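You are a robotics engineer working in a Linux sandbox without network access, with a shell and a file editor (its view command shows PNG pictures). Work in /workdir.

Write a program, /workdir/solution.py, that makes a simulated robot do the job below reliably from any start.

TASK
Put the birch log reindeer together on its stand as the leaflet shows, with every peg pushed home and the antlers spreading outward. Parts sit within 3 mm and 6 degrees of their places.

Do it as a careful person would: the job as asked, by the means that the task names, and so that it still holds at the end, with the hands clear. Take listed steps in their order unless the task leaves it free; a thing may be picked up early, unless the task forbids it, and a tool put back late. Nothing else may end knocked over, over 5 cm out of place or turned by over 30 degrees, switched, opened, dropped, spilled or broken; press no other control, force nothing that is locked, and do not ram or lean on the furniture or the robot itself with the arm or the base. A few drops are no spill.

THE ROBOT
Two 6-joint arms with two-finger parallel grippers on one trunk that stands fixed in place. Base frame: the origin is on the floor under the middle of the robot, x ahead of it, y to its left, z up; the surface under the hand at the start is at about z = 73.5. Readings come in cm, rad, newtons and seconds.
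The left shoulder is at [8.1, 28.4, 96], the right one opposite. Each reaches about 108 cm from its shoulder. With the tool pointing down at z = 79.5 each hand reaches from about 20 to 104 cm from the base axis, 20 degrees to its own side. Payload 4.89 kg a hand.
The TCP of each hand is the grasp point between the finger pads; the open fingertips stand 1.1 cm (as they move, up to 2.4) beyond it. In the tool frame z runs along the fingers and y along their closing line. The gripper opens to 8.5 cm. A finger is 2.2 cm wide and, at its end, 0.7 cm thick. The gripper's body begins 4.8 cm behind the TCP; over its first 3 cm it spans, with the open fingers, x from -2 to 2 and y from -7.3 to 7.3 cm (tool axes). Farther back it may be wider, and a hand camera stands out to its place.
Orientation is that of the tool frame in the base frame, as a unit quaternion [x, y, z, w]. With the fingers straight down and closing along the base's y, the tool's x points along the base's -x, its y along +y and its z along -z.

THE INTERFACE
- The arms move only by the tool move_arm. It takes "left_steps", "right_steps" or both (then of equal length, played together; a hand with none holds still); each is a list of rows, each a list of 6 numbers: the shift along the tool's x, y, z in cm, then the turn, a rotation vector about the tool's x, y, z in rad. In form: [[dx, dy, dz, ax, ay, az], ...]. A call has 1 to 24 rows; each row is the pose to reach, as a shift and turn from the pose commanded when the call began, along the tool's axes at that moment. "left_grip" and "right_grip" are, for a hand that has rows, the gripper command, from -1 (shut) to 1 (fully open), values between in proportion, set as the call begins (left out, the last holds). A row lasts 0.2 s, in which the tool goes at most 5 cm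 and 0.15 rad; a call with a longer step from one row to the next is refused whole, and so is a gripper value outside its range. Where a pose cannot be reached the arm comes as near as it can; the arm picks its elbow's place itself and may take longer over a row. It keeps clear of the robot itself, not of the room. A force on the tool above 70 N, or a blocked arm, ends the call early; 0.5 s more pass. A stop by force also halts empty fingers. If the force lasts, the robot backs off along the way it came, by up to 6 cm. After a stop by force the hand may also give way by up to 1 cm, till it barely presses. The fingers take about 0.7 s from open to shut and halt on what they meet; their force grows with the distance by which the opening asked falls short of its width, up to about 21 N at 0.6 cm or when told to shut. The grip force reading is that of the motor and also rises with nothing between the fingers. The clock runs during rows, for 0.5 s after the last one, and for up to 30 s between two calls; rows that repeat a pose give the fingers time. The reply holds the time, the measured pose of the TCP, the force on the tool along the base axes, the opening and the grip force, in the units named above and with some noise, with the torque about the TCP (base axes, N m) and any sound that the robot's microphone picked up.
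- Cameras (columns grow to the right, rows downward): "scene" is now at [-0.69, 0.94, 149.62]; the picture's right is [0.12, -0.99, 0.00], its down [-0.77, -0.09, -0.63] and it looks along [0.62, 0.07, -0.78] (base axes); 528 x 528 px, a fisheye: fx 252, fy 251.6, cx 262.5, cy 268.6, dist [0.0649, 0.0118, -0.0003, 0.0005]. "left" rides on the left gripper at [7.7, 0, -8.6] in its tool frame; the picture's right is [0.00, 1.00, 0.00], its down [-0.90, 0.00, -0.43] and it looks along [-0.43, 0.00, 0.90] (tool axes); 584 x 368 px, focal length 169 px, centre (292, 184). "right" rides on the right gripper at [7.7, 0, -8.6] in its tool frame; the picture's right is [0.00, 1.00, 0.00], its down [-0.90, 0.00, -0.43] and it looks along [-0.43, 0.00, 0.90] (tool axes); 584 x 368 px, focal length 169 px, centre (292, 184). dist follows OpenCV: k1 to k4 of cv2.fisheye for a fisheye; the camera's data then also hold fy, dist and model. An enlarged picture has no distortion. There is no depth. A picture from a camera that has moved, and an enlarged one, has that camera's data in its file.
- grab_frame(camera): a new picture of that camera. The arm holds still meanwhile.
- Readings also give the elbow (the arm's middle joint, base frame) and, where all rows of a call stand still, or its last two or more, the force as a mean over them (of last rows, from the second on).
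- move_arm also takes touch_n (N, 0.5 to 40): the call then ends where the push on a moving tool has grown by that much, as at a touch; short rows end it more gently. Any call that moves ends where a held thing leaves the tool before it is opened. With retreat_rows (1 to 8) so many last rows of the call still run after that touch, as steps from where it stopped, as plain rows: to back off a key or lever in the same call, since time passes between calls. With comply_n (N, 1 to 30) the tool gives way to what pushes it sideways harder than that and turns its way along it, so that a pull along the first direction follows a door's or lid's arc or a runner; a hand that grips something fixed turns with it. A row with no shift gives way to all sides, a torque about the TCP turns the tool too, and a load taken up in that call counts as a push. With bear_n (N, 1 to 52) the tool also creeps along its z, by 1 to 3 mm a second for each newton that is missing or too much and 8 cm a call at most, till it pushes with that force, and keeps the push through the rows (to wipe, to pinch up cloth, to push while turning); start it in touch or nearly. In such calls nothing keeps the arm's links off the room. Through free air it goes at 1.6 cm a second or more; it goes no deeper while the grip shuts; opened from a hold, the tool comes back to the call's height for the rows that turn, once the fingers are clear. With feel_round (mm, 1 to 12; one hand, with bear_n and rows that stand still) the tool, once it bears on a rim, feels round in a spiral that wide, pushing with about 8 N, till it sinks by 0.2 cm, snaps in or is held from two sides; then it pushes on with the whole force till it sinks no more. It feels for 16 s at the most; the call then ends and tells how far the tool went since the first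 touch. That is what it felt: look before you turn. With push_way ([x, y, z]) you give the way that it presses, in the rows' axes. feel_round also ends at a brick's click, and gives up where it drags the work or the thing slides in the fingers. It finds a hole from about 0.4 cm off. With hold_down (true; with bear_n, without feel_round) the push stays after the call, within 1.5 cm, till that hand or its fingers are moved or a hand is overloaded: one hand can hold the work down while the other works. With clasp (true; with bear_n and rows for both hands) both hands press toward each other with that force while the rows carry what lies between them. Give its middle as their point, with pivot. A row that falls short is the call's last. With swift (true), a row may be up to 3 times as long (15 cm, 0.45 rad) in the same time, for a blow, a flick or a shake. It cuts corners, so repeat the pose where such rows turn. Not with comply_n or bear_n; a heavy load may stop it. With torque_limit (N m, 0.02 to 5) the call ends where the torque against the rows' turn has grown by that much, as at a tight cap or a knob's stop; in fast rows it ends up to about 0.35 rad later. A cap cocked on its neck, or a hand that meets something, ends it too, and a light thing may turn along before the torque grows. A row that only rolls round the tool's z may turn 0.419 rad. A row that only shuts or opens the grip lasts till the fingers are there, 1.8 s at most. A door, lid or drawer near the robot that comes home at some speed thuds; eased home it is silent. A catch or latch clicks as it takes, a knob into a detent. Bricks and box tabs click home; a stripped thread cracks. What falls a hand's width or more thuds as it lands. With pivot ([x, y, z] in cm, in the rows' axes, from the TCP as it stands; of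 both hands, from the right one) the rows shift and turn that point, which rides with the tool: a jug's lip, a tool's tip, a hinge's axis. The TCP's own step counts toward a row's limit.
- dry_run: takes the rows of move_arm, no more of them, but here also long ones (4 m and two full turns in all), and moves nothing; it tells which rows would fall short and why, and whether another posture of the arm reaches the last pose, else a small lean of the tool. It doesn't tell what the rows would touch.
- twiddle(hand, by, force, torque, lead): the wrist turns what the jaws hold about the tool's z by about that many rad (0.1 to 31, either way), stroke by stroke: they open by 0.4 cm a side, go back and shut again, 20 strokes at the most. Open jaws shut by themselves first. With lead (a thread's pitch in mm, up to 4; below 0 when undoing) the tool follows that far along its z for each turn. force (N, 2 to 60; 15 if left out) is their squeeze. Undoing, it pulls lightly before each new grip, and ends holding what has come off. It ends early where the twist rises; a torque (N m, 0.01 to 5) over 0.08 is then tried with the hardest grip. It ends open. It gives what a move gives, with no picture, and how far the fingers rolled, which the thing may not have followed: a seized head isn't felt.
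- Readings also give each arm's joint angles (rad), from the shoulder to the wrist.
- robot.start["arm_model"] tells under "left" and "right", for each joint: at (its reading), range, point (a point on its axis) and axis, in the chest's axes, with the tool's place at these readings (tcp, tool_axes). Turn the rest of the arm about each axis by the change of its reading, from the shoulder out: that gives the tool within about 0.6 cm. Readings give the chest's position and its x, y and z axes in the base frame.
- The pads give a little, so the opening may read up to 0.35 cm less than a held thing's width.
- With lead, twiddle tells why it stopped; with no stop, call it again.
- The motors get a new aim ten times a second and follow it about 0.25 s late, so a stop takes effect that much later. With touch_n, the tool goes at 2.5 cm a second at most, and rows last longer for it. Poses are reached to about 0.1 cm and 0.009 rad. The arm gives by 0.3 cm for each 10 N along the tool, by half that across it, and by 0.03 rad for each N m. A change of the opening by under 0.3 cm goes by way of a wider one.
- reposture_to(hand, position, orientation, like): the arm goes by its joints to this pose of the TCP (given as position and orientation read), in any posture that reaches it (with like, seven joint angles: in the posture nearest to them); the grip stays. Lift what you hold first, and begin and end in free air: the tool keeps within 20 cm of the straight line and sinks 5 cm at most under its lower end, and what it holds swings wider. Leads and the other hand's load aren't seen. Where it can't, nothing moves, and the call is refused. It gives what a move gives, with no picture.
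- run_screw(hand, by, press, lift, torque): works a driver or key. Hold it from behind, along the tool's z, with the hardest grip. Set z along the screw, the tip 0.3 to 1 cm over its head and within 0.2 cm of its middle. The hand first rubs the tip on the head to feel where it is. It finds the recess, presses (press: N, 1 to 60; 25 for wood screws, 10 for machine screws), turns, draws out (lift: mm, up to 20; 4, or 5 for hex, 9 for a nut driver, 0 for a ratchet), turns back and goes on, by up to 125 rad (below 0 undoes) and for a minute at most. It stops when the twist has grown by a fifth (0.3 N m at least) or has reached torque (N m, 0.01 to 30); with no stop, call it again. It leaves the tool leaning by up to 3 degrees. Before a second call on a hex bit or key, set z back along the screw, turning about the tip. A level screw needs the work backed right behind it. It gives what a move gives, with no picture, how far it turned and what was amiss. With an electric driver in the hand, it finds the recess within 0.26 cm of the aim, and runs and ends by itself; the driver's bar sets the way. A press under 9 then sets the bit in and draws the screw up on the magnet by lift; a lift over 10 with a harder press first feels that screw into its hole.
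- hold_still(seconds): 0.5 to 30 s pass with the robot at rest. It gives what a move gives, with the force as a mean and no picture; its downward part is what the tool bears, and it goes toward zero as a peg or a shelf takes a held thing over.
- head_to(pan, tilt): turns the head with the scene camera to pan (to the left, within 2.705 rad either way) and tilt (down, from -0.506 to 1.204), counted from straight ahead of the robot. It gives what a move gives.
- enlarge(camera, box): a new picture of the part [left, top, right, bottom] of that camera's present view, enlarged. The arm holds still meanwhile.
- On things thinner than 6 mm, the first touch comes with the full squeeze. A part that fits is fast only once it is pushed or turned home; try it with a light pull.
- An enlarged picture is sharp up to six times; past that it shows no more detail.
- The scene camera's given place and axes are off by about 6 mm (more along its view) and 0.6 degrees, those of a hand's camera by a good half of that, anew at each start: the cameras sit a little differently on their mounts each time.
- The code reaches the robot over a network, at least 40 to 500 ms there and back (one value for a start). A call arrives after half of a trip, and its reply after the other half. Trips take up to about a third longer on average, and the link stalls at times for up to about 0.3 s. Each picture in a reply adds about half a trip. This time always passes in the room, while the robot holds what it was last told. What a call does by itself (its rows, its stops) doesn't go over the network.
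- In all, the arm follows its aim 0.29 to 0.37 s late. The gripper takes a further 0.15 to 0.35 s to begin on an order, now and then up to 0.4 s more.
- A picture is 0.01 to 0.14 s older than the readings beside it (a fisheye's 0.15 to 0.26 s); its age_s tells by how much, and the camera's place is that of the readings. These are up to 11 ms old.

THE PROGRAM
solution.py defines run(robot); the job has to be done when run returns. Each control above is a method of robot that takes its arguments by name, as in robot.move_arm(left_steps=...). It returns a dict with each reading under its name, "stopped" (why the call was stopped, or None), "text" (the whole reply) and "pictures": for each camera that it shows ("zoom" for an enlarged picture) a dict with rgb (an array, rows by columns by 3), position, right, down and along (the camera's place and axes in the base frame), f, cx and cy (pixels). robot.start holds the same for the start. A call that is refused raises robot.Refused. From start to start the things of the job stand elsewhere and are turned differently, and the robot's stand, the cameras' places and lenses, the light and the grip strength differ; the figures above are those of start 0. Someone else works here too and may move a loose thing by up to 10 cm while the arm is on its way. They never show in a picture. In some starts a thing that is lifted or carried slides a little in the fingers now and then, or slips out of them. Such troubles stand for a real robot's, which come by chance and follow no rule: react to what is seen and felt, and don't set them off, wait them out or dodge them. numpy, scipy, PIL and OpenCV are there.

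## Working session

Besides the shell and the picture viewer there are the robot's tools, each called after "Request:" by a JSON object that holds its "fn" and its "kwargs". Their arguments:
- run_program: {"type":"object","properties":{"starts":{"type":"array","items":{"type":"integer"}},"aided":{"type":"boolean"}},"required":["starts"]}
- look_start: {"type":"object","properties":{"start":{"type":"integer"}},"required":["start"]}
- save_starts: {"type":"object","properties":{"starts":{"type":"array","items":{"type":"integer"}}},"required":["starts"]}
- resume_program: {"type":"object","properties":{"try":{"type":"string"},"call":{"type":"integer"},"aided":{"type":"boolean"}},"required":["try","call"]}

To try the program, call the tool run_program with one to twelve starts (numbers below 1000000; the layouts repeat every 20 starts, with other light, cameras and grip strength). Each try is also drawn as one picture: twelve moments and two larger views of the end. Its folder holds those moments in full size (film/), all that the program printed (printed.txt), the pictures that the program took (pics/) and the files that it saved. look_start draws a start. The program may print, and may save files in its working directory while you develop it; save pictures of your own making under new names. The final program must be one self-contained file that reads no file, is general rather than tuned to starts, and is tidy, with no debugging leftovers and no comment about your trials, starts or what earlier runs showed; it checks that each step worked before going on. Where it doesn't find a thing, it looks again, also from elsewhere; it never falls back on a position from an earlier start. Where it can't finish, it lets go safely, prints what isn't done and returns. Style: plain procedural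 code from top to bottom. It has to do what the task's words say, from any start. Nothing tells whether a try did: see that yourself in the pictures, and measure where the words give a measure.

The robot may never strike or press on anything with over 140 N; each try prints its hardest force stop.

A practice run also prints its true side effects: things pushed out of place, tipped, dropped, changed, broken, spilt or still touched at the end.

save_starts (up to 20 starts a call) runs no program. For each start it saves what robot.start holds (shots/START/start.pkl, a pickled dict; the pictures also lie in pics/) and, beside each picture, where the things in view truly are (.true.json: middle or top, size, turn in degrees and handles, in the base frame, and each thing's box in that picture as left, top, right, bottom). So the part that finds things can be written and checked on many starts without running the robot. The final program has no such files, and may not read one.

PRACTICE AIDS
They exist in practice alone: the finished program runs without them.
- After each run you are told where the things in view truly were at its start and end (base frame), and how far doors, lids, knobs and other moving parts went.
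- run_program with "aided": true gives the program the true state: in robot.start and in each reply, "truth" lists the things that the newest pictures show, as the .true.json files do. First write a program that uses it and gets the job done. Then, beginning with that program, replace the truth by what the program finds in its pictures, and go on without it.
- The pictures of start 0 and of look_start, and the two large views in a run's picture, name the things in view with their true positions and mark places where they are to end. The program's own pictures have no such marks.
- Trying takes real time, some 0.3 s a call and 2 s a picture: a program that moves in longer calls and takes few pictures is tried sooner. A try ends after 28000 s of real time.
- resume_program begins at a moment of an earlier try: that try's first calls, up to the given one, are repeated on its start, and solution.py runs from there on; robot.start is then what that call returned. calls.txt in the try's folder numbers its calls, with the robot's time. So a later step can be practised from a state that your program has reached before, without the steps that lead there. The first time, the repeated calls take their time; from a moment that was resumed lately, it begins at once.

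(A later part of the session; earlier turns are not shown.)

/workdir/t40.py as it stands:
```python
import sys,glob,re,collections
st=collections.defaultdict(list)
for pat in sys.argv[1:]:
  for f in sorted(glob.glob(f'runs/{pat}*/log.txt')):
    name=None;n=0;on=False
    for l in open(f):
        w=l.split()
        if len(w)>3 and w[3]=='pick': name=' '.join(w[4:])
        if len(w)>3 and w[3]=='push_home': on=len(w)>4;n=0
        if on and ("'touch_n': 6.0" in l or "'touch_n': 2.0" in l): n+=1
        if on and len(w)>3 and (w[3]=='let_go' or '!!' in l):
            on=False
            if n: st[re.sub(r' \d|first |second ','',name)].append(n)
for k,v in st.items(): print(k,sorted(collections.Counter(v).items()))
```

Request:
{"fn": "run_program", "kwargs": {"starts": [61,62,63,64,65,66,67,68,69,70,71,72], "aided": true}}

```text
start 61: the program ran to its end; ended at 1946 s after 1237 calls; force stops 0; side effects: deer antler0 is still touched; picture: runs/040_start61/film.png
truly, at the start (base frame, cm): birch leg middle [49.5, -17.5, 79.0], turned -90.0 degrees; birch leg middle [49.5, -22.5, 79.0], turned -90.0 degrees; birch leg middle [49.5, -27.5, 79.0], turned -90.0 degrees; birch leg middle [49.5, -32.5, 79.0], turned -90.0 degrees; birch log body middle [46.2, 32.3, 77.4], turned -156.0 degrees; reindeer neck middle [28.4, -29.2, 76.6], turned 141.0 degrees; birch log head middle [51.8, 16.6, 76.0], turned -16.0 degrees; antler middle [33.4, -25.5, 78.3], turned 90.0 degrees; antler middle [37.7, -30.5, 78.3], turned -90.0 degrees; leaflet middle [67.9, 0.0, 87.7], turned -90.0 degrees; reindeer project board middle [49.3, 0.0, 75.6], turned -90.0 degrees; oval log stand middle [42.5, 0.0, 75.4], turned -90.0 degrees
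truly, at the end (base frame, cm): birch leg middle [43.7, 4.0, 79.4], turned -90.0 degrees; birch leg middle [43.7, -4.0, 79.4], turned -90.0 degrees; birch leg middle [41.4, 4.0, 79.4], turned -91.0 degrees; birch leg middle [41.4, -4.0, 79.4], turned 33.0 degrees; birch log body middle [42.6, -0.3, 85.4], turned -90.0 degrees; reindeer neck middle [42.5, 4.3, 87.8], turned 180.0 degrees; birch log head middle [42.5, 4.8, 90.6], turned -90.0 degrees; antler middle [17.8, -25.5, 72.8], turned 90.0 degrees; antler middle [45.4, 3.1, 94.8], turned -90.0 degrees; reindeer nose middle [35.5, 31.3, 76.7], turned 156.0 degrees
Setback: the leg 4 has left the fingers.
Setback: the leg 4 is nowhere to be seen.
Setback: the leg 4 is nowhere to be seen.
Setback: the right hand did not get to its place: stopped in row 7 (right hand): the held thing left the tool; the commanded pose is now the measured one.
Setback: the neck has left the fingers.
Setback: the head has moved.
Setback: the second antler has left the fingers.
Setback: the right hand did not get to its place: stopped in row 16 (right hand): the arm was blocked (hand on something outside); the commanded pose is now the measured one.
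Setback: the right hand did not get to its place: stopped in row 15 (right hand): the arm was blocked (hand on something outside); the commanded pose is now the measured one.
Setback: the right hand did not get to its place: stopped in row 16 (right hand): the arm was blocked (hand on something outside); the commanded pose is now the measured one.
Setback: the right hand did not get to its place: stopped in row 16 (right hand): the arm was blocked (hand on something outside); the commanded pose is now the measured one.
Setback: the right hand did not get to its place: stopped in row 16 (right hand): the arm was blocked (hand on something outside); the commanded pose is now the measured one.
Setback: the right hand did not get to its place: stopped in row 16 (right hand): the arm was blocked (hand on something outside); the commanded pose is now the measured one.
Setback: the right hand did not get to its place: stopped in row 16 (right hand): the arm was blocked (hand on something outside); the commanded pose is now the measured one.
Stopping: the work does not get any further.
Not done: second antler, nose.

start 62: the program ran to its end; ended at 869 s after 689 calls; force stops 0; side effects: none; picture: runs/040_start62/film.png
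truly, at the start (base frame, cm): birch leg middle [54.6, -22.5, 79.0], turned -90.0 degrees; birch leg middle [54.6, -27.5, 79.0], turned -90.0 degrees; birch leg middle [54.6, -32.5, 79.0], turned -90.0 degrees; birch leg middle [54.6, -37.5, 79.0], turned -90.0 degrees; birch log body middle [40.6, 37.0, 77.4], turned 52.0 degrees; reindeer neck middle [44.8, -23.8, 76.6], turned -21.0 degrees; birch log head middle [34.4, -8.9, 76.0], turned -5.0 degrees; antler middle [38.4, -30.5, 78.3], turned 90.0 degrees; antler middle [42.7, -35.5, 78.3], turned -90.0 degrees; leaflet middle [72.9, -5.0, 87.7], turned -90.0 degrees; reindeer project board middle [54.3, -5.0, 75.6], turned -90.0 degrees; oval log stand middle [47.5, -5.0, 75.4], turned -90.0 degrees
truly, at the end (base frame, cm): birch leg middle [48.7, -1.1, 79.4], turned -87.0 degrees; birch leg middle [48.7, -9.1, 79.4], turned -90.0 degrees; birch leg middle [46.4, -1.1, 79.4], turned -89.0 degrees; birch leg middle [46.4, -9.1, 79.4], turned -87.0 degrees; birch log body middle [47.5, -5.5, 85.4], turned -90.0 degrees; reindeer neck middle [47.5, -0.9, 87.8], turned 90.0 degrees; birch log head middle [47.5, -0.4, 90.6], turned -89.0 degrees; antler middle [44.6, -2.0, 94.8], turned 91.0 degrees; antler middle [50.3, -2.0, 94.8], turned -89.0 degrees; reindeer nose middle [47.4, 2.8, 90.3], turned -167.0 degrees
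Setback: the body has left the fingers.
Setback: the head has left the fingers.
Setback: the nose has left the fingers.
The reindeer is complete.

start 63: the program ran to its end; ended at 810 s after 634 calls; force stops 0; side effects: none; picture: runs/040_start63/film.png
truly, at the start (base frame, cm): birch leg middle [54.5, -22.5, 79.0], turned -90.0 degrees; birch leg middle [54.5, -27.5, 79.0], turned -90.0 degrees; birch leg middle [54.5, -32.5, 79.0], turned -90.0 degrees; birch leg middle [54.5, -37.5, 79.0], turned -90.0 degrees; birch log body middle [31.9, 29.4, 77.4], turned 106.0 degrees; reindeer neck middle [60.5, -42.8, 76.6], turned -151.0 degrees; birch log head middle [29.7, 15.6, 76.0], turned 153.0 degrees; antler middle [38.4, -30.5, 78.3], turned 90.0 degrees; antler middle [42.7, -35.5, 78.3], turned -90.0 degrees; reindeer nose middle [40.6, 26.2, 76.7], turned 90.0 degrees; leaflet middle [72.9, -5.0, 87.7], turned -90.0 degrees; reindeer project board middle [54.3, -5.0, 75.6], turned -90.0 degrees; oval log stand middle [47.5, -5.0, 75.4], turned -90.0 degrees; big lime striped ribbon spool middle [84.8, -64.0, 76.8], turned -90.0 degrees
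truly, at the end (base frame, cm): birch leg middle [48.7, -1.0, 79.4], turned -95.0 degrees; birch leg middle [48.7, -9.0, 79.4], turned -89.0 degrees; birch leg middle [46.3, -1.0, 79.4], turned -89.0 degrees; birch leg middle [46.4, -9.0, 79.4], turned -90.0 degrees; birch log body middle [47.5, -5.3, 85.4], turned -90.0 degrees; reindeer neck middle [47.4, -0.7, 87.8], turned -89.0 degrees; birch log head middle [47.4, -0.2, 90.6], turned -91.0 degrees; antler middle [44.6, -1.8, 94.8], turned 89.0 degrees; antler middle [50.3, -1.9, 94.8], turned -91.0 degrees; reindeer nose middle [47.5, 3.0, 90.3], turned 37.0 degrees
Setback: the neck has left the fingers.
Setback: the head has left the fingers.
The reindeer is complete.

start 64: the program ran to its end; ended at 884 s after 581 calls; force stops 0; side effects: none; picture: runs/040_start64/film.png
truly, at the start (base frame, cm): birch leg middle [49.5, -12.5, 79.0], turned -90.0 degrees; birch leg middle [49.5, -17.5, 79.0], turned -90.0 degrees; birch leg middle [49.5, -22.5, 79.0], turned -90.0 degrees; birch leg middle [49.5, -27.5, 79.0], turned -90.0 degrees; birch log body middle [46.2, 40.4, 77.4], turned -91.0 degrees; reindeer neck middle [59.0, -29.6, 76.6], turned 179.0 degrees; birch log head middle [27.5, 17.9, 76.0], turned -164.0 degrees; antler middle [33.4, -20.5, 78.3], turned 90.0 degrees; antler middle [37.7, -25.5, 78.3], turned -90.0 degrees; leaflet middle [67.9, 5.0, 87.7], turned -90.0 degrees; big lime striped ribbon spool middle [79.8, -54.0, 76.8], turned -90.0 degrees; reindeer project board middle [49.3, 5.0, 75.6], turned -90.0 degrees; oval log stand middle [42.6, 5.0, 75.4], turned -90.0 degrees
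truly, at the end (base frame, cm): birch leg middle [43.7, 9.0, 79.4], turned -90.0 degrees; birch leg middle [43.7, 1.0, 79.4], turned -85.0 degrees; birch leg middle [41.4, 9.0, 79.4], turned -89.0 degrees; birch leg middle [41.4, 1.0, 79.4], turned -90.0 degrees; birch log body middle [42.5, 4.5, 85.4], turned -90.0 degrees; reindeer neck middle [42.6, 9.2, 87.8], turned 180.0 degrees; birch log head middle [42.6, 9.7, 90.6], turned -91.0 degrees; antler middle [39.7, 8.0, 94.8], turned 89.0 degrees; antler middle [45.4, 8.1, 94.8], turned -91.0 degrees; reindeer nose middle [42.7, 12.9, 90.3], turned 153.0 degrees
Setback: the leg 2 has left the fingers.
Setback: the first antler has left the fingers.
The reindeer is complete.

start 65: the program ran to its end; ended at 869 s after 662 calls; force stops 0; side effects: none; picture: runs/040_start65/film.png
truly, at the start (base frame, cm): birch leg middle [54.5, -12.5, 79.0], turned -90.0 degrees; birch leg middle [54.5, -17.5, 79.0], turned -90.0 degrees; birch leg middle [54.5, -22.5, 79.0], turned -90.0 degrees; birch leg middle [54.5, -27.5, 79.0], turned -90.0 degrees; birch log body middle [52.0, 24.9, 77.4], turned -14.0 degrees; reindeer neck middle [43.9, -8.3, 76.6], turned 91.0 degrees; birch log head middle [35.8, -6.2, 76.0], turned 28.0 degrees; antler middle [38.4, -20.5, 78.3], turned 90.0 degrees; antler middle [42.7, -25.5, 78.3], turned -90.0 degrees; leaflet middle [72.9, 5.0, 87.7], turned -90.0 degrees; reindeer project board middle [54.3, 5.0, 75.6], turned -90.0 degrees; oval log stand middle [47.6, 5.0, 75.4], turned -90.0 degrees; big lime striped ribbon spool middle [84.8, -54.0, 76.8], turned -90.0 degrees
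truly, at the end (base frame, cm): birch leg middle [48.7, 9.0, 79.4], turned -89.0 degrees; birch leg middle [48.7, 1.0, 79.4], turned -89.0 degrees; birch leg middle [46.4, 9.0, 79.4], turned -87.0 degrees; birch leg middle [46.4, 1.0, 79.4], turned -88.0 degrees; birch log body middle [47.6, 4.6, 85.4], turned -90.0 degrees; reindeer neck middle [47.6, 9.2, 87.8], turned -1.0 degrees; birch log head middle [47.6, 9.8, 90.6], turned -90.0 degrees; antler middle [44.7, 8.2, 94.8], turned 90.0 degrees; antler middle [50.4, 8.1, 94.8], turned -90.0 degrees; reindeer nose middle [47.6, 13.0, 90.3], turned -176.0 degrees
Setback: the neck has left the fingers.
Setback: the nose has left the fingers.
The reindeer is complete.

start 66: the program ran to its end; ended at 838 s after 667 calls; force stops 0; side effects: none; picture: runs/040_start66/film.png
truly, at the start (base frame, cm): birch leg middle [49.5, -12.5, 79.0], turned -90.0 degrees; birch leg middle [49.5, -17.5, 79.0], turned -90.0 degrees; birch leg middle [49.5, -22.5, 79.0], turned -90.0 degrees; birch leg middle [49.5, -27.5, 79.0], turned -90.0 degrees; birch log body middle [53.1, 34.6, 77.4], turned 121.0 degrees; reindeer neck middle [31.0, 17.9, 76.6], turned 127.0 degrees; birch log head middle [28.3, -3.9, 76.0], turned 166.0 degrees; antler middle [33.4, -20.5, 78.3], turned 90.0 degrees; antler middle [37.7, -25.5, 78.3], turned -90.0 degrees; leaflet middle [67.9, 5.0, 87.7], turned -90.0 degrees; reindeer project board middle [49.3, 5.0, 75.6], turned -90.0 degrees; oval log stand middle [42.6, 5.0, 75.4], turned -90.0 degrees
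truly, at the end (base frame, cm): birch leg middle [43.7, 1.0, 79.4], turned -56.0 degrees; birch leg middle [41.4, 9.0, 79.4], turned -90.0 degrees; birch leg middle [41.4, 1.0, 79.4], turned -89.0 degrees; birch log body middle [42.6, 4.7, 85.4], turned -91.0 degrees; reindeer neck middle [42.6, 9.3, 87.8], turned 1.0 degrees; birch log head middle [42.6, 9.8, 90.6], turned -88.0 degrees; antler middle [39.8, 8.1, 94.8], turned 92.0 degrees; antler middle [45.5, 8.3, 94.8], turned -88.0 degrees; reindeer nose middle [42.5, 13.0, 90.3], turned -8.0 degrees
Setback: the leg 1 has left the fingers.
Setback: the second antler has left the fingers.
Setback: the nose has left the fingers.
The reindeer is complete.

start 67: the program ran to its end; ended at 856 s after 638 calls; force stops 0; side effects: pressed on supply shelf with the arm or base; picture: runs/040_start67/film.png
truly, at the start (base frame, cm): birch leg middle [49.5, -7.5, 79.0], turned -90.0 degrees; birch leg middle [49.5, -12.5, 79.0], turned -90.0 degrees; birch leg middle [49.5, -17.5, 79.0], turned -90.0 degrees; birch leg middle [49.5, -22.5, 79.0], turned -90.0 degrees; birch log body middle [54.1, 39.4, 77.4], turned 118.0 degrees; reindeer neck middle [51.0, -27.1, 76.6], turned -80.0 degrees; birch log head middle [38.3, 34.0, 76.0], turned 86.0 degrees; antler middle [33.4, -15.5, 78.3], turned 90.0 degrees; antler middle [37.7, -20.5, 78.3], turned -90.0 degrees; reindeer nose middle [35.6, 41.2, 76.7], turned 90.0 degrees; leaflet middle [67.9, 10.0, 87.7], turned -90.0 degrees; reindeer project board middle [49.3, 10.0, 75.6], turned -90.0 degrees; oval log stand middle [42.6, 10.0, 75.4], turned -90.0 degrees; big lime striped ribbon spool middle [79.8, -49.0, 76.8], turned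 -90.0 degrees
truly, at the end (base frame, cm): birch leg middle [43.6, 14.0, 79.4], turned -90.0 degrees; birch leg middle [43.7, 6.0, 79.4], turned -89.0 degrees; birch leg middle [41.4, 14.0, 79.4], turned -92.0 degrees; birch leg middle [41.4, 6.0, 79.4], turned -89.0 degrees; birch log body middle [42.5, 9.6, 85.4], turned -90.0 degrees; reindeer neck middle [42.6, 14.3, 87.8], turned -90.0 degrees; birch log head middle [42.6, 14.8, 90.6], turned -90.0 degrees; antler middle [33.4, -15.5, 78.3], turned 90.0 degrees; antler middle [47.4, -8.9, 78.1], turned -93.0 degrees
Setback: the body has left the fingers.
Setback: the neck has left the fingers.
Setback: the first antler has left the fingers.
Setback: the right hand did not get to its place: stopped in row 7 (right hand): the arm was blocked; the commanded pose is now the measured one.
Setback: the right hand did not get to its place: stopped in row 7 (right hand): the arm was blocked (forearm on something outside); the commanded pose is now the measured one.
Setback: the right hand did not get to its place: stopped in row 7 (right hand): the arm was blocked; the commanded pose is now the measured one.
Setback: the right hand did not get to its place: stopped in row 7 (right hand): the arm was blocked (forearm on something outside); the commanded pose is now the measured one.
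Setback: the right hand did not get to its place: stopped in row 7 (right hand): the arm was blocked; the commanded pose is now the measured one.
Setback: the right hand did not get to its place: stopped in row 7 (right hand): the arm was blocked (forearm on something outside); the commanded pose is now the measured one.
Setback: the right hand did not get to its place: stopped in row 7 (right hand): the arm was blocked (forearm on something outside); the commanded pose is now the measured one.
Setback: the right hand did not get to its place: stopped in row 8 (right hand): the arm was blocked; the commanded pose is now the measured one.
Setback: the right hand did not get to its place: stopped in row 7 (right hand): the arm was blocked; the commanded pose is now the measured one.
Setback: the right hand did not get to its place: stopped in row 7 (right hand): the arm was blocked; the commanded pose is now the measured one.
Setback: the right hand did not get to its place: stopped in row 7 (right hand): the arm was blocked; the commanded pose is now the measured one.
Stopping: the work does not get any further.
Not done: first antler, second antler, nose.

start 68: the program ran to its end; ended at 886 s after 635 calls; force stops 0; side effects: none; picture: runs/040_start68/film.png
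truly, at the start (base frame, cm): birch leg middle [49.6, -12.5, 79.0], turned -90.0 degrees; birch leg middle [49.6, -17.5, 79.0], turned -90.0 degrees; birch leg middle [49.6, -22.5, 79.0], turned -90.0 degrees; birch leg middle [49.6, -27.5, 79.0], turned -90.0 degrees; birch log body middle [35.5, 25.0, 77.4], turned -65.0 degrees; reindeer neck middle [27.0, -13.2, 76.6], turned 125.0 degrees; birch log head middle [29.3, 7.2, 76.0], turned -15.0 degrees; antler middle [33.4, -20.5, 78.3], turned 90.0 degrees; antler middle [37.7, -25.5, 78.3], turned -90.0 degrees; reindeer nose middle [35.5, 36.2, 76.7], turned 90.0 degrees; leaflet middle [67.9, 5.0, 87.7], turned -90.0 degrees; oval log stand middle [42.5, 5.0, 75.4], turned -90.0 degrees; reindeer project board middle [49.3, 5.0, 75.6], turned -90.0 degrees; big lime striped ribbon spool middle [79.8, -54.0, 76.8], turned -90.0 degrees
truly, at the end (base frame, cm): birch leg middle [43.7, 9.0, 79.4], turned -90.0 degrees; birch leg middle [43.7, 1.0, 79.4], turned -90.0 degrees; birch leg middle [41.4, 9.0, 79.4], turned -90.0 degrees; birch leg middle [41.4, 1.0, 79.4], turned -86.0 degrees; birch log body middle [42.5, 4.6, 85.4], turned -90.0 degrees; reindeer neck middle [42.5, 9.3, 87.8], turned 90.0 degrees; birch log head middle [42.5, 9.7, 90.6], turned -89.0 degrees; antler middle [39.6, 8.1, 94.8], turned 91.0 degrees; antler middle [45.3, 8.2, 94.8], turned -89.0 degrees; reindeer nose middle [42.4, 13.0, 90.3], turned 26.0 degrees
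Setback: the neck has left the fingers.
Setback: the head has left the fingers.
Setback: the first antler has left the fingers.
The reindeer is complete.

start 69: the program ran to its end; ended at 793 s after 635 calls; force stops 0; side effects: none; picture: runs/040_start69/film.png
truly, at the start (base frame, cm): birch leg middle [49.5, -17.5, 79.0], turned -90.0 degrees; birch leg middle [49.5, -22.5, 79.0], turned -90.0 degrees; birch leg middle [49.5, -27.5, 79.0], turned -90.0 degrees; birch leg middle [49.5, -32.5, 79.0], turned -90.0 degrees; birch log body middle [54.8, 30.6, 77.4], turned -33.0 degrees; reindeer neck middle [45.8, -21.2, 76.6], turned 88.0 degrees; birch log head middle [26.4, -2.5, 76.0], turned 67.0 degrees; antler middle [33.4, -25.5, 78.3], turned 90.0 degrees; antler middle [37.7, -30.5, 78.3], turned -90.0 degrees; reindeer nose middle [35.6, 31.2, 76.7], turned 90.0 degrees; leaflet middle [67.9, 0.0, 87.7], turned -90.0 degrees; reindeer project board middle [49.3, 0.0, 75.6], turned -90.0 degrees; oval log stand middle [42.5, 0.0, 75.4], turned -90.0 degrees; big lime striped ribbon spool middle [79.8, -59.0, 76.8], turned -90.0 degrees
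truly, at the end (base frame, cm): birch leg middle [43.7, 4.0, 79.4], turned -94.0 degrees; birch leg middle [43.7, -4.0, 79.4], turned -93.0 degrees; birch leg middle [41.4, 4.0, 79.4], turned -91.0 degrees; birch leg middle [41.4, -4.0, 79.4], turned -90.0 degrees; birch log body middle [42.6, -0.4, 85.4], turned -91.0 degrees; reindeer neck middle [42.6, 4.3, 87.8], turned 90.0 degrees; birch log head middle [42.6, 4.7, 90.6], turned -90.0 degrees; antler middle [39.8, 3.1, 94.8], turned 90.0 degrees; antler middle [45.5, 3.2, 94.8], turned -90.0 degrees; reindeer nose middle [42.6, 8.0, 90.3], turned 34.0 degrees
Setback: the first antler has left the fingers.
Setback: the second antler has left the fingers.
The reindeer is complete.

start 70: the program ran to its end; ended at 759 s after 557 calls; force stops 0; side effects: none; picture: runs/040_start70/film.png
truly, at the start (base frame, cm): birch leg middle [49.5, -7.5, 79.0], turned -90.0 degrees; birch leg middle [49.5, -12.5, 79.0], turned -90.0 degrees; birch leg middle [49.5, -17.5, 79.0], turned -90.0 degrees; birch leg middle [49.5, -22.5, 79.0], turned -90.0 degrees; birch log body middle [48.4, 42.1, 77.4], turned 153.0 degrees; reindeer neck middle [39.8, -16.1, 76.6], turned 8.0 degrees; birch log head middle [32.2, 6.9, 76.0], turned 84.0 degrees; antler middle [33.4, -15.5, 78.3], turned 90.0 degrees; antler middle [37.7, -20.5, 78.3], turned -90.0 degrees; leaflet middle [67.9, 10.0, 87.7], turned -90.0 degrees; reindeer project board middle [49.3, 10.0, 75.6], turned -90.0 degrees; big lime striped ribbon spool middle [79.8, -49.0, 76.8], turned -90.0 degrees; oval log stand middle [42.6, 10.0, 75.4], turned -90.0 degrees
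truly, at the end (base frame, cm): birch leg middle [43.7, 14.0, 79.4], turned -89.0 degrees; birch leg middle [43.7, 6.0, 79.4], turned -89.0 degrees; birch leg middle [41.4, 14.0, 79.4], turned -89.0 degrees; birch leg middle [41.4, 6.0, 79.4], turned -89.0 degrees; birch log body middle [42.6, 9.7, 85.4], turned -90.0 degrees; reindeer neck middle [42.6, 14.3, 87.8], turned 90.0 degrees; birch log head middle [42.6, 14.8, 90.6], turned -90.0 degrees; antler middle [39.7, 13.2, 94.8], turned 90.0 degrees; antler middle [45.4, 13.1, 94.8], turned -90.0 degrees; reindeer nose middle [42.6, 18.0, 90.3], turned 138.0 degrees
Setback: the head has left the fingers.
Setback: the head has moved.
The reindeer is complete.

start 71: the program ran to its end; ended at 383 s after 315 calls; force stops 0; side effects: none; picture: runs/040_start71/film.png
truly, at the start (base frame, cm): birch leg middle [54.5, -22.5, 79.0], turned -90.0 degrees; birch leg middle [54.5, -27.5, 79.0], turned -90.0 degrees; birch leg middle [54.5, -32.5, 79.0], turned -90.0 degrees; birch leg middle [54.5, -37.5, 79.0], turned -90.0 degrees; birch log body middle [52.6, 9.8, 77.4], turned 163.0 degrees; reindeer neck middle [42.4, -43.2, 76.6], turned 98.0 degrees; birch log head middle [30.4, 23.9, 76.0], turned 88.0 degrees; antler middle [38.4, -30.5, 78.3], turned 90.0 degrees; antler middle [42.7, -35.5, 78.3], turned -90.0 degrees; reindeer nose middle [40.6, 26.2, 76.7], turned 90.0 degrees; leaflet middle [72.9, -5.0, 87.7], turned -90.0 degrees; oval log stand middle [47.5, -5.0, 75.4], turned -90.0 degrees; reindeer project board middle [54.3, -5.0, 75.6], turned -90.0 degrees
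truly, at the end (base frame, cm): birch leg middle [54.2, -15.6, 75.2], turned 0.0 degrees; birch leg middle [54.5, -27.5, 79.0], turned -90.0 degrees; birch leg middle [54.5, -32.5, 79.0], turned -90.0 degrees; birch leg middle [54.5, -37.5, 79.0], turned -90.0 degrees; birch log body middle [52.6, 9.8, 77.4], turned 163.0 degrees; reindeer neck middle [42.4, -43.2, 76.6], turned 98.0 degrees; birch log head middle [30.4, 23.9, 76.0], turned 88.0 degrees; antler middle [38.4, -30.5, 78.3], turned 90.0 degrees; antler middle [42.7, -35.5, 78.3], turned -90.0 degrees; reindeer nose middle [40.6, 26.2, 76.7], turned 90.0 degrees
Setback: the leg 1 has left the fingers.
Setback: the fingers did not get round the leg 1: stopped in row 7 (right hand): the force on the tool changed by as much as was asked; the commanded pose now lies on the row's line, as far along as the tool got.
Setback: the fingers did not get round the leg 1: stopped in row 7 (right hand): the force on the tool changed by as much as was asked; the commanded pose now lies on the row's line, as far along as the tool got.
Setback: the fingers did not get round the leg 1: stopped in row 7 (right hand): the force on the tool changed by as much as was asked; the commanded pose now lies on the row's line, as far along as the tool got.
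Setback: the fingers did not get round the leg 1: stopped in row 8 (right hand): the force on the tool changed by as much as was asked; the commanded pose now lies on the row's line, as far along as the tool got.
Setback: the fingers did not get round the leg 1: stopped in row 7 (right hand): the force on the tool changed by as much as was asked; the commanded pose now lies on the row's line, as far along as the tool got.
Setback: the fingers did not get round the leg 1: stopped in row 7 (right hand): the force on the tool changed by as much as was asked; the commanded pose now lies on the row's line, as far along as the tool got.
Setback: the fingers did not get round the leg 1: stopped in row 7 (right hand): the force on the tool changed by as much as was asked; the commanded pose now lies on the row's line, as far along as the tool got.
Stopping: the work does not get any further.
Not done: leg 1, leg 2, leg 3, leg 4, body, neck, head, first antler, second antler, nose.

start 72: the program ran to its end; ended at 931 s after 775 calls; force stops 0; side effects: none; picture: runs/040_start72/film.png
truly, at the start (base frame, cm): birch leg middle [54.5, -22.5, 79.0], turned -90.0 degrees; birch leg middle [54.5, -27.5, 79.0], turned -90.0 degrees; birch leg middle [54.5, -32.5, 79.0], turned -90.0 degrees; birch leg middle [54.5, -37.5, 79.0], turned -90.0 degrees; birch log body middle [30.4, 25.2, 77.4], turned -104.0 degrees; reindeer neck middle [42.5, -23.6, 76.6], turned -80.0 degrees; birch log head middle [31.6, 11.9, 76.0], turned 110.0 degrees; antler middle [38.4, -30.5, 78.3], turned 90.0 degrees; antler middle [42.7, -35.5, 78.3], turned -90.0 degrees; reindeer nose middle [40.6, 26.2, 76.7], turned 90.0 degrees; leaflet middle [72.9, -5.0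, 87.7], turned -90.0 degrees; oval log stand middle [47.5, -5.0, 75.4], turned -90.0 degrees; reindeer project board middle [54.3, -5.0, 75.6], turned -90.0 degrees
truly, at the end (base frame, cm): birch leg middle [48.7, -1.0, 79.4], turned -90.0 degrees; birch leg middle [48.6, -9.0, 79.4], turned -90.0 degrees; birch leg middle [46.3, -1.0, 79.4], turned -88.0 degrees; birch leg middle [46.3, -9.0, 79.4], turned -126.0 degrees; birch log body middle [47.5, -5.3, 85.4], turned -90.0 degrees; reindeer neck middle [47.6, -0.7, 87.8], turned -90.0 degrees; birch log head middle [47.6, -0.2, 90.6], turned -91.0 degrees; antler middle [44.7, -1.7, 94.8], turned 89.0 degrees; antler middle [50.4, -1.8, 94.8], turned -91.0 degrees; reindeer nose middle [47.6, 3.1, 90.3], turned -13.0 degrees
Setback: the leg 4 has left the fingers.
Setback: the head has left the fingers.
Setback: the first antler has left the fingers.
Setback: the nose has left the fingers.
The reindeer is complete.
```

```bash
cd /workdir; ./sm 040 | grep -v "left the fingers"; python t40.py 040; grep -c FORCED runs/040*/log.txt | tr '\n' ' '
```

```text
040_start61 9 ok
 528.2 605 #368 !! close_in_on the leg 4 is nowhere to be seen
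 736.3 918 #530 !! close_in_on the leg 4 is nowhere to be seen
 846.8 1068 #610 !! look_down_on the right hand did not get to its place: stopped in row 7 (right hand): the held thing left the tool; the commanded pose is now the measu
1399.5 1648 #938 !! pick the head has moved
1838.1 2222 #1183 !! look_down_on the right hand did not get to its place: stopped in row 16 (right hand): the arm was blocked (hand on something outside); the commanded 
1854.3 2241 #1191 !! look_down_on the right hand did not get to its place: stopped in row 15 (right hand): the arm was blocked (hand on something outside); the commanded 
1870.6 2263 #1199 !! look_down_on the right hand did not get to its place: stopped in row 16 (right hand): the arm was blocked (hand on something outside); the commanded 
1886.9 2284 #1207 !! look_down_on the right hand did not get to its place: stopped in row 16 (right hand): the arm was blocked (hand on something outside); the commanded 
1903.5 2305 #1215 !! look_down_on the right hand did not get to its place: stopped in row 16 (right hand): the arm was blocked (hand on something outside); the commanded 
1919.8 2324 #1223 !! look_down_on the right hand did not get to its place: stopped in row 16 (right hand): the arm was blocked (hand on something outside); the commanded 
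1936.4 2343 #1231 !! look_down_on the right hand did not get to its place: stopped in row 16 (right hand): the arm was blocked (hand on something outside); the commanded 
1941.5 2358 #1237 end
040_start62 20 ok
 869.0 970 #689 end
040_start63 15 ok
 809.9 912 #634 end
040_start64 15 ok
 883.7 988 #581 end
040_start65 19 ok
 868.5 975 #662 end
040_start66 16 ok
 106.2 122 #97 !! park the right hand did not get to its place: stopped in row 1 (right hand): the held thing left the tool; the commanded pose is now the measured one
 837.5 969 #667 end
040_start67 12 ok
 755.4 814 #564 !! look_down_on the right hand did not get to its place: stopped in row 7 (right hand): the arm was blocked; the commanded pose is now the measured one
 761.3 823 #569 !! look_down_on the right hand did not get to its place: stopped in row 7 (right hand): the arm was blocked (forearm on something outside); the commanded 
 767.0 833 #574 !! look_down_on the right hand did not get to its place: stopped in row 7 (right hand): the arm was blocked; the commanded pose is now the measured one
 768.3 834 #576 !! park the right hand did not get to its place: stopped in row 2 (right hand): the arm was blocked (forearm on something outside); the commanded pose is 
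 810.6 881 #600 !! look_down_on the right hand did not get to its place: stopped in row 7 (right hand): the arm was blocked (forearm on something outside); the commanded 
 816.5 887 #605 !! look_down_on the right hand did not get to its place: stopped in row 7 (right hand): the arm was blocked; the commanded pose is now the measured one
 821.7 893 #610 !! look_down_on the right hand did not get to its place: stopped in row 7 (right hand): the arm was blocked (forearm on something outside); the commanded 
 828.6 901 #615 !! look_down_on the right hand did not get to its place: stopped in row 7 (right hand): the arm was blocked (forearm on something outside); the commanded 
 832.2 903 #617 !! park the right hand did not get to its place: it fell short
 836.0 908 #620 !! look_down_on the right hand did not get to its place: stopped in row 8 (right hand): the arm was blocked; the commanded pose is now the measured one
 842.1 914 #625 !! look_down_on the right hand did not get to its place: stopped in row 7 (right hand): the arm was blocked; the commanded pose is now the measured one
 847.5 921 #630 !! look_down_on the right hand did not get to its place: stopped in row 7 (right hand): the arm was blocked; the commanded pose is now the measured one
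 853.6 928 #635 !! look_down_on the right hand did not get to its place: stopped in row 7 (right hand): the arm was blocked; the commanded pose is now the measured one
 855.9 931 #638 end
040_start68 16 ok
 885.6 1006 #635 end
040_start69 15 ok
 793.2 960 #635 end
040_start70 14 ok
 495.7 495 #366 !! pick the head has moved
 759.0 820 #557 end
040_start71 0 ok
 149.2 175 #135 !! pick the fingers did not get round the leg 1: stopped in row 7 (right hand): the force on the tool changed by as much as was asked; the commanded pose 
 187.1 216 #163 !! pick the fingers did not get round the leg 1: stopped in row 7 (right hand): the force on the tool changed by as much as was asked; the commanded pose 
 224.2 265 #191 !! pick the fingers did not get round the leg 1: stopped in row 7 (right hand): the force on the tool changed by as much as was asked; the commanded pose 
 261.8 303 #219 !! pick the fingers did not get round the leg 1: stopped in row 8 (right hand): the force on the tool changed by as much as was asked; the commanded pose 
 299.3 345 #247 !! pick the fingers did not get round the leg 1: stopped in row 7 (right hand): the force on the tool changed by as much as was asked; the commanded pose 
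 336.6 387 #275 !! pick the fingers did not get round the leg 1: stopped in row 7 (right hand): the force on the tool changed by as much as was asked; the commanded pose 
 374.0 431 #303 !! pick the fingers did not get round the leg 1: stopped in row 7 (right hand): the force on the tool changed by as much as was asked; the commanded pose 
 380.0 450 #315 end
040_start72 20 ok
 931.2 1050 #775 end
leg [(1, 24), (2, 12), (3, 3), (4, 1), (6, 2), (7, 1), (8, 1)]
body [(1, 11)]
neck [(1, 9), (3, 1), (8, 1)]
head [(1, 9), (2, 2)]
antler [(1, 17), (2, 1), (4, 1)]
nose [(3, 8), (4, 1)]
runs/040_start61/log.txt:1 runs/040_start62/log.txt:3 runs/040_start63/log.txt:2 runs/040_start64/log.txt:2 runs/040_start65/log.txt:2 runs/040_start66/log.txt:2 runs/040_start67/log.txt:3 runs/040_start68/log.txt:3 runs/040_start69/log.txt:2 runs/040_start70/log.txt:1 runs/040_start71/log.txt:1 runs/040_start72/log.txt:4 
```

```bash
cd /workdir; ls; wc -l src/*; cat build.sh; cat drop2.py; cat debug_tail.py
```

```text
__pycache__
base.py
build.sh
cal0.py
cal1.py
cal2.py
cal_start0.pkl
cases.pkl
debug_tail.py
dev.py
dev2.py
dr
drill.py
drop.py
drop2.py
e1.py
ed.py
exp.py
fl
geo.py
geo1.py
geo2.py
geo3.py
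geo4.py
geo5.py
lay.py
lg
mont.py
ms.py
off.py
pics
res.sh
res2.sh
res_a_0.pkl
res_a_1.pkl
res_b_0.pkl
res_b_1.pkl
res_c_0.pkl
res_c_1.pkl
res_d_0.pkl
res_d_1.pkl
rt
runs
see.py
shots
shp.py
sm
solution.py
src
src_022
src_024
src_031
src_033
src_039
src_old
start0
t1.py
t10.py
t11.py
t12.py
t13.py
t14.py
t15.py
t16.py
t17.py
t18.py
t19.py
t19h.py
t2.py
t20.py
t21.py
t22.py
t23.py
t24.py
t25.py
t26.py
t27.py
t28.py
t29.py
t3.py
t30.py
t31.py
t32.py
t33.py
t34.py
t35.py
t36.py
t37.py
t38.py
t39.py
t4.py
t40.py
t41.py
t42.py
t43.py
t44.py
t5.py
t6.py
t7.py
t8.py
t9.py
  220 src/10_geometry.py
  189 src/20_parts.py
  217 src/30_vision.py
  311 src/40_arms.py
  343 src/50_looking.py
  480 src/60_handling.py
  156 src/70_run.py
 1916 total
#!/bin/bash
cd /workdir
if [ "$1" = final ]; then cat src/*.py > solution.py; else cat src/*.py debug_tail.py $1 > solution.py; fi
python -m py_compile solution.py && wc -l solution.py
_DROP.update(leg=0.15, body=0.4, neck=0.5, head=0.5, antler=0.5, nose=0.5)
_D["cap"] = 3600
_D["early"] = 1


# ======== development only
import pickle as _pk, time as _tm, traceback as _tb
np.set_printoptions(precision=2, suppress=True, linewidth=200)
_D = dict(job=None, log=open("log.txt", "w"), n=0, views=[], fits=[], t0=_tm.time(), calls=0)
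def _log(*a):
    j = _D["job"]
    print("%6.1f %5.0f #%d" % (j.reading["t"] if j else 0, _tm.time() - _D["t0"], _D["calls"]), *a, file=_D["log"], flush=True)
def _p(T):
    if T is None: return None
    r = as_row(T); return np.r_[r[:3], np.degrees(r[3:])]
def _tp(T): return _p(placed_at(T @ inverse(DOWN), T[:3, 3]))
def _wrap(name, before=None, after=None):
    f = globals()[name]
    def g(*a, **k):
        if before: before(*a, **k)
        try: r = f(*a, **k)
        except Trouble as e:
            if not hasattr(e, "told"): _log("  !!", name, e)
            e.told = 1; raise
        if after: after(r, *a, **k)
        return r
    globals()[name] = g
def _after_call(r, job, control, **k):
    _D["calls"] += 1
    if _tm.time() - _D["t0"] > _D.get("cap", 4300): raise RuntimeError("time cap")
    if control == "move_arm":
        h = "left" if "left_steps" in k else "right"
        _log("   move", h, len(k[h + "_steps"]), {x: k[x] for x in k if "steps" not in x}, _tp(tool_pose(job, h)), "F", r[h + "_force"], "w", r[h + "_gripper_width"], "STOP " + str(r["stopped"]) if r["stopped"] else "", [l for l in r["text"].split("\n") if "sound" in l or "heard" in l or "short" in l] or "")
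    if control == "dry_run" and "fall short" in r["text"]: _log("   dry", r["text"][:260].replace("\n", " "))
    if "truth" in r: _D["truth"] = r["truth"]
def _after_picture(v, job, camera, points=None):
    v["id"] = len(_D["views"])
    _D["views"].append(dict({k: x for k, x in v.items() if k not in ("image", "hiders")}, cam=camera, jpg=cv2.imencode(".jpg", v["image"].clip(0, 255).astype(np.uint8), [cv2.IMWRITE_JPEG_QUALITY, 97])[1],
        hands=[(opening(job, h), tool_pose(job, h)) for h in HANDS], poses=dict(job.poses), truth=_D.pop("truth", None)))
    _log("   pic", v["id"], camera, "f", round(v["f"]))
def _name(form): return next((n for n, k in _D["job"].kinds.items() if k.form is form), "hole")
def _after_fit(r, form, guess, views, spread, slack=0.3):
    if _D.get("inner"): return
    _note(r, form, guess, views)
def _note(r, form, guess, views):
    n = _name(form)
    if n == "hole": return
    _D["fits"].append(dict(name=n, pose=r[0], guess=guess, score=r[1], views=[(v["id"], v["carrier"]) for v in views]))
    _log("   fit%d" % (len(_D["fits"]) - 1), n, [v["id"] for v in views], "%.2f" % r[1], _p(views[0]["carrier"] @ r[0]), "d", np.r_[change_between(guess, r[0])[:3], np.degrees(change_between(guess, r[0])[3:])])
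def _after_best(r, form, guesses, views, *a):
    _D["inner"] = False; _note(r, form, guesses[0], views)
def _after_depth(r, job, name, sightings):
    _D["inner"] = False; _log("depth", name, "%.2f" % r[1], [np.round(apart(r[0], p), 1).tolist() for _, p in sightings], "base %.0f" % angle_between(*[v["pose"][:3, 3] - r[0][:3, 3] for v, _ in sightings]))
_wrap("fit_in_depth", after=_after_depth)
def _found(v, job, name):
    f = job.kinds[name].form; mid = apply(job.poses[name], (f["corners"].min(0) + f["corners"].max(0)) / 2); word = job.steps[name].sort
    tr = next((t for t in ([t for t in v["truth"] or [] if word in t["name"].split()] for v in _D["views"][::-1]) if t), None)
    if tr and name in job.fallen:
        t = min(tr, key=lambda t: np.linalg.norm(mid - t["centre"])); _log("FOUND", name, mid, "off %.1f" % np.linalg.norm(mid - t["centre"]), "tilt %.0f/%.0f" % (angle_between(job.poses[name][:3, 2], UP), t["tilt"]))
_wrap("close_in_on", after=_found)
def _before_rec(*a, **k): _D["inner"] = True
def _after_rec(r, job, name, view, point, **k):
    _D["inner"] = False
    if r[0] is None: _log("   rec none", name, view["id"], point)
    else: _note(r, job.kinds[name].form, placed_at(r[0], point), [view])
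_wrap("recognise", before=_before_rec, after=_after_rec)
def _save(job, name):
    st = {k: getattr(job, k) for k in vars(job) if k not in ("robot", "reading", "settled", "kinds", "grippers", "steps")}
    st["cams"] = {c: dict(p, rgb=np.zeros(p["rgb"].shape[:2] + (0,), np.uint8)) for c, p in job.robot.start["pictures"].items()}
    _pk.dump(st, open("state_%d.pkl" % _D["calls"], "wb"))
_wrap("close_in_on", before=_save)
_wrap("square_head", before=lambda job: _save(job, ""))
def _tr(name):
    return [(t["centre"], t["yaw"], t["tilt"]) for t in (_D["views"][-1]["truth"] or []) if name in t["name"]]
_wrap("new_job", after=lambda r, robot: _D.update(job=r))
_wrap("call", after=_after_call)
_wrap("picture", after=_after_picture)
_wrap("fit", after=_after_fit)
_wrap("best_fit", before=lambda *a: _D.update(inner=True), after=_after_best)
_wrap("least_squares", after=lambda r, *a, **k: _log("calib", r.x * np.r_[[1, 1, 1, 57, 57, 57] * 2, 1, 1, 1, 57], "rms", r.fun[:-12].std().round(2), np.abs(r.fun[:-12]).reshape(-1, 8).max(1)))
for _n in ("mount", "pick", "push_home", "let_go", "seek", "seek_with", "watch", "park", "look_down_on", "close_in_on", "set_down", "put_back", "inspect", "turn_over", "recover", "withdraw", "drag_clear", "square_head", "follow_stand", "lower_and_let_go"):
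    if _n in globals(): _wrap(_n, before=(lambda n: lambda job, *a, **k: _log(n, *[x for x in a if isinstance(x, str)]))(_n))
_wrap("sits_right", after=lambda r, job, name: name in job.poses and _log("sits", name, r, _p(inverse(seat_of(job, name)) @ job.poses[name]), "plan", _p(inverse(planned_pose(job, name)) @ job.poses[name])))
_wrap("approach", after=lambda r, job, name, *a: _log("plan", name, r and "%s w%.2f open %.1f lean %.0f %.0f cost %.1f" % (r.hand, r.width, r.wide, lean(job.poses[name] @ r.grasp), lean(r.end @ r.grasp), r.cost)))
_DROP = {}
def _carry(job, ends, offset, _f=carry_to):
    rng = _D.setdefault("rng", np.random.default_rng(int(abs(job.robot.start["left_position"][0] * 1e3 + job.robot.start["right_position"][1] * 1e5))))
    name, done = job.held.name, _D.setdefault("dropped", [])
    if done.count(name) or rng.random() >= _DROP.get(job.steps[name].sort, 0): return _f(job, ends, offset)
    def dropping(job, hand, poses):
        k = int(rng.random() * len(poses))
        k = int(k * rng.random() ** _D.get("early", 0)); done.append(name)
        if k and follow(job, hand, poses[:k]): check_hold(job); raise Trouble("stopped")
        _log("FORCED DROP", name, k, len(poses))
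        follow(job, hand, poses[k:k + 5], **{hand + "_grip": min(1, 2 * (job.held.width + 1.2) / WIDEST - 1)})
        set_opening(job, hand, 0); check_hold(job)
    keep = take_way; globals()["take_way"] = dropping
    try: return _f(job, ends, offset)
    finally: globals()["take_way"] = keep
carry_to = _carry
_wrap("carry_to")
_run = run
def run(robot):
    if "_STATE" in globals():
        def resumed(job):
            st = _pk.loads(__import__("base64").b64decode(_STATE)); _D["calls"] = _CALL
            class R:
                start = dict(robot.start, pictures=st.pop("cams"))
                def __getattr__(s, k): return getattr(robot, k)
            vars(job).update(st); job.robot = R(); job.reading = robot.hold_still(seconds=0.5)
        globals().update(survey=resumed, read_arm=lambda *a: None)
    try: _run(robot)
    except Exception as e: print(e) if str(e) in ("stop", "time cap") else print(_tb.format_exc()[-900:])
    finally:
        _log("end"); _pk.dump(dict(views=_D["views"], fits=_D["fits"]), open("dbg.pkl", "wb"))
def _stop(r, job, name):
    if len(job.mounted) >= globals().get("_STOP", 99): raise RuntimeError("stop")
_wrap("tick_off", after=_stop)
```

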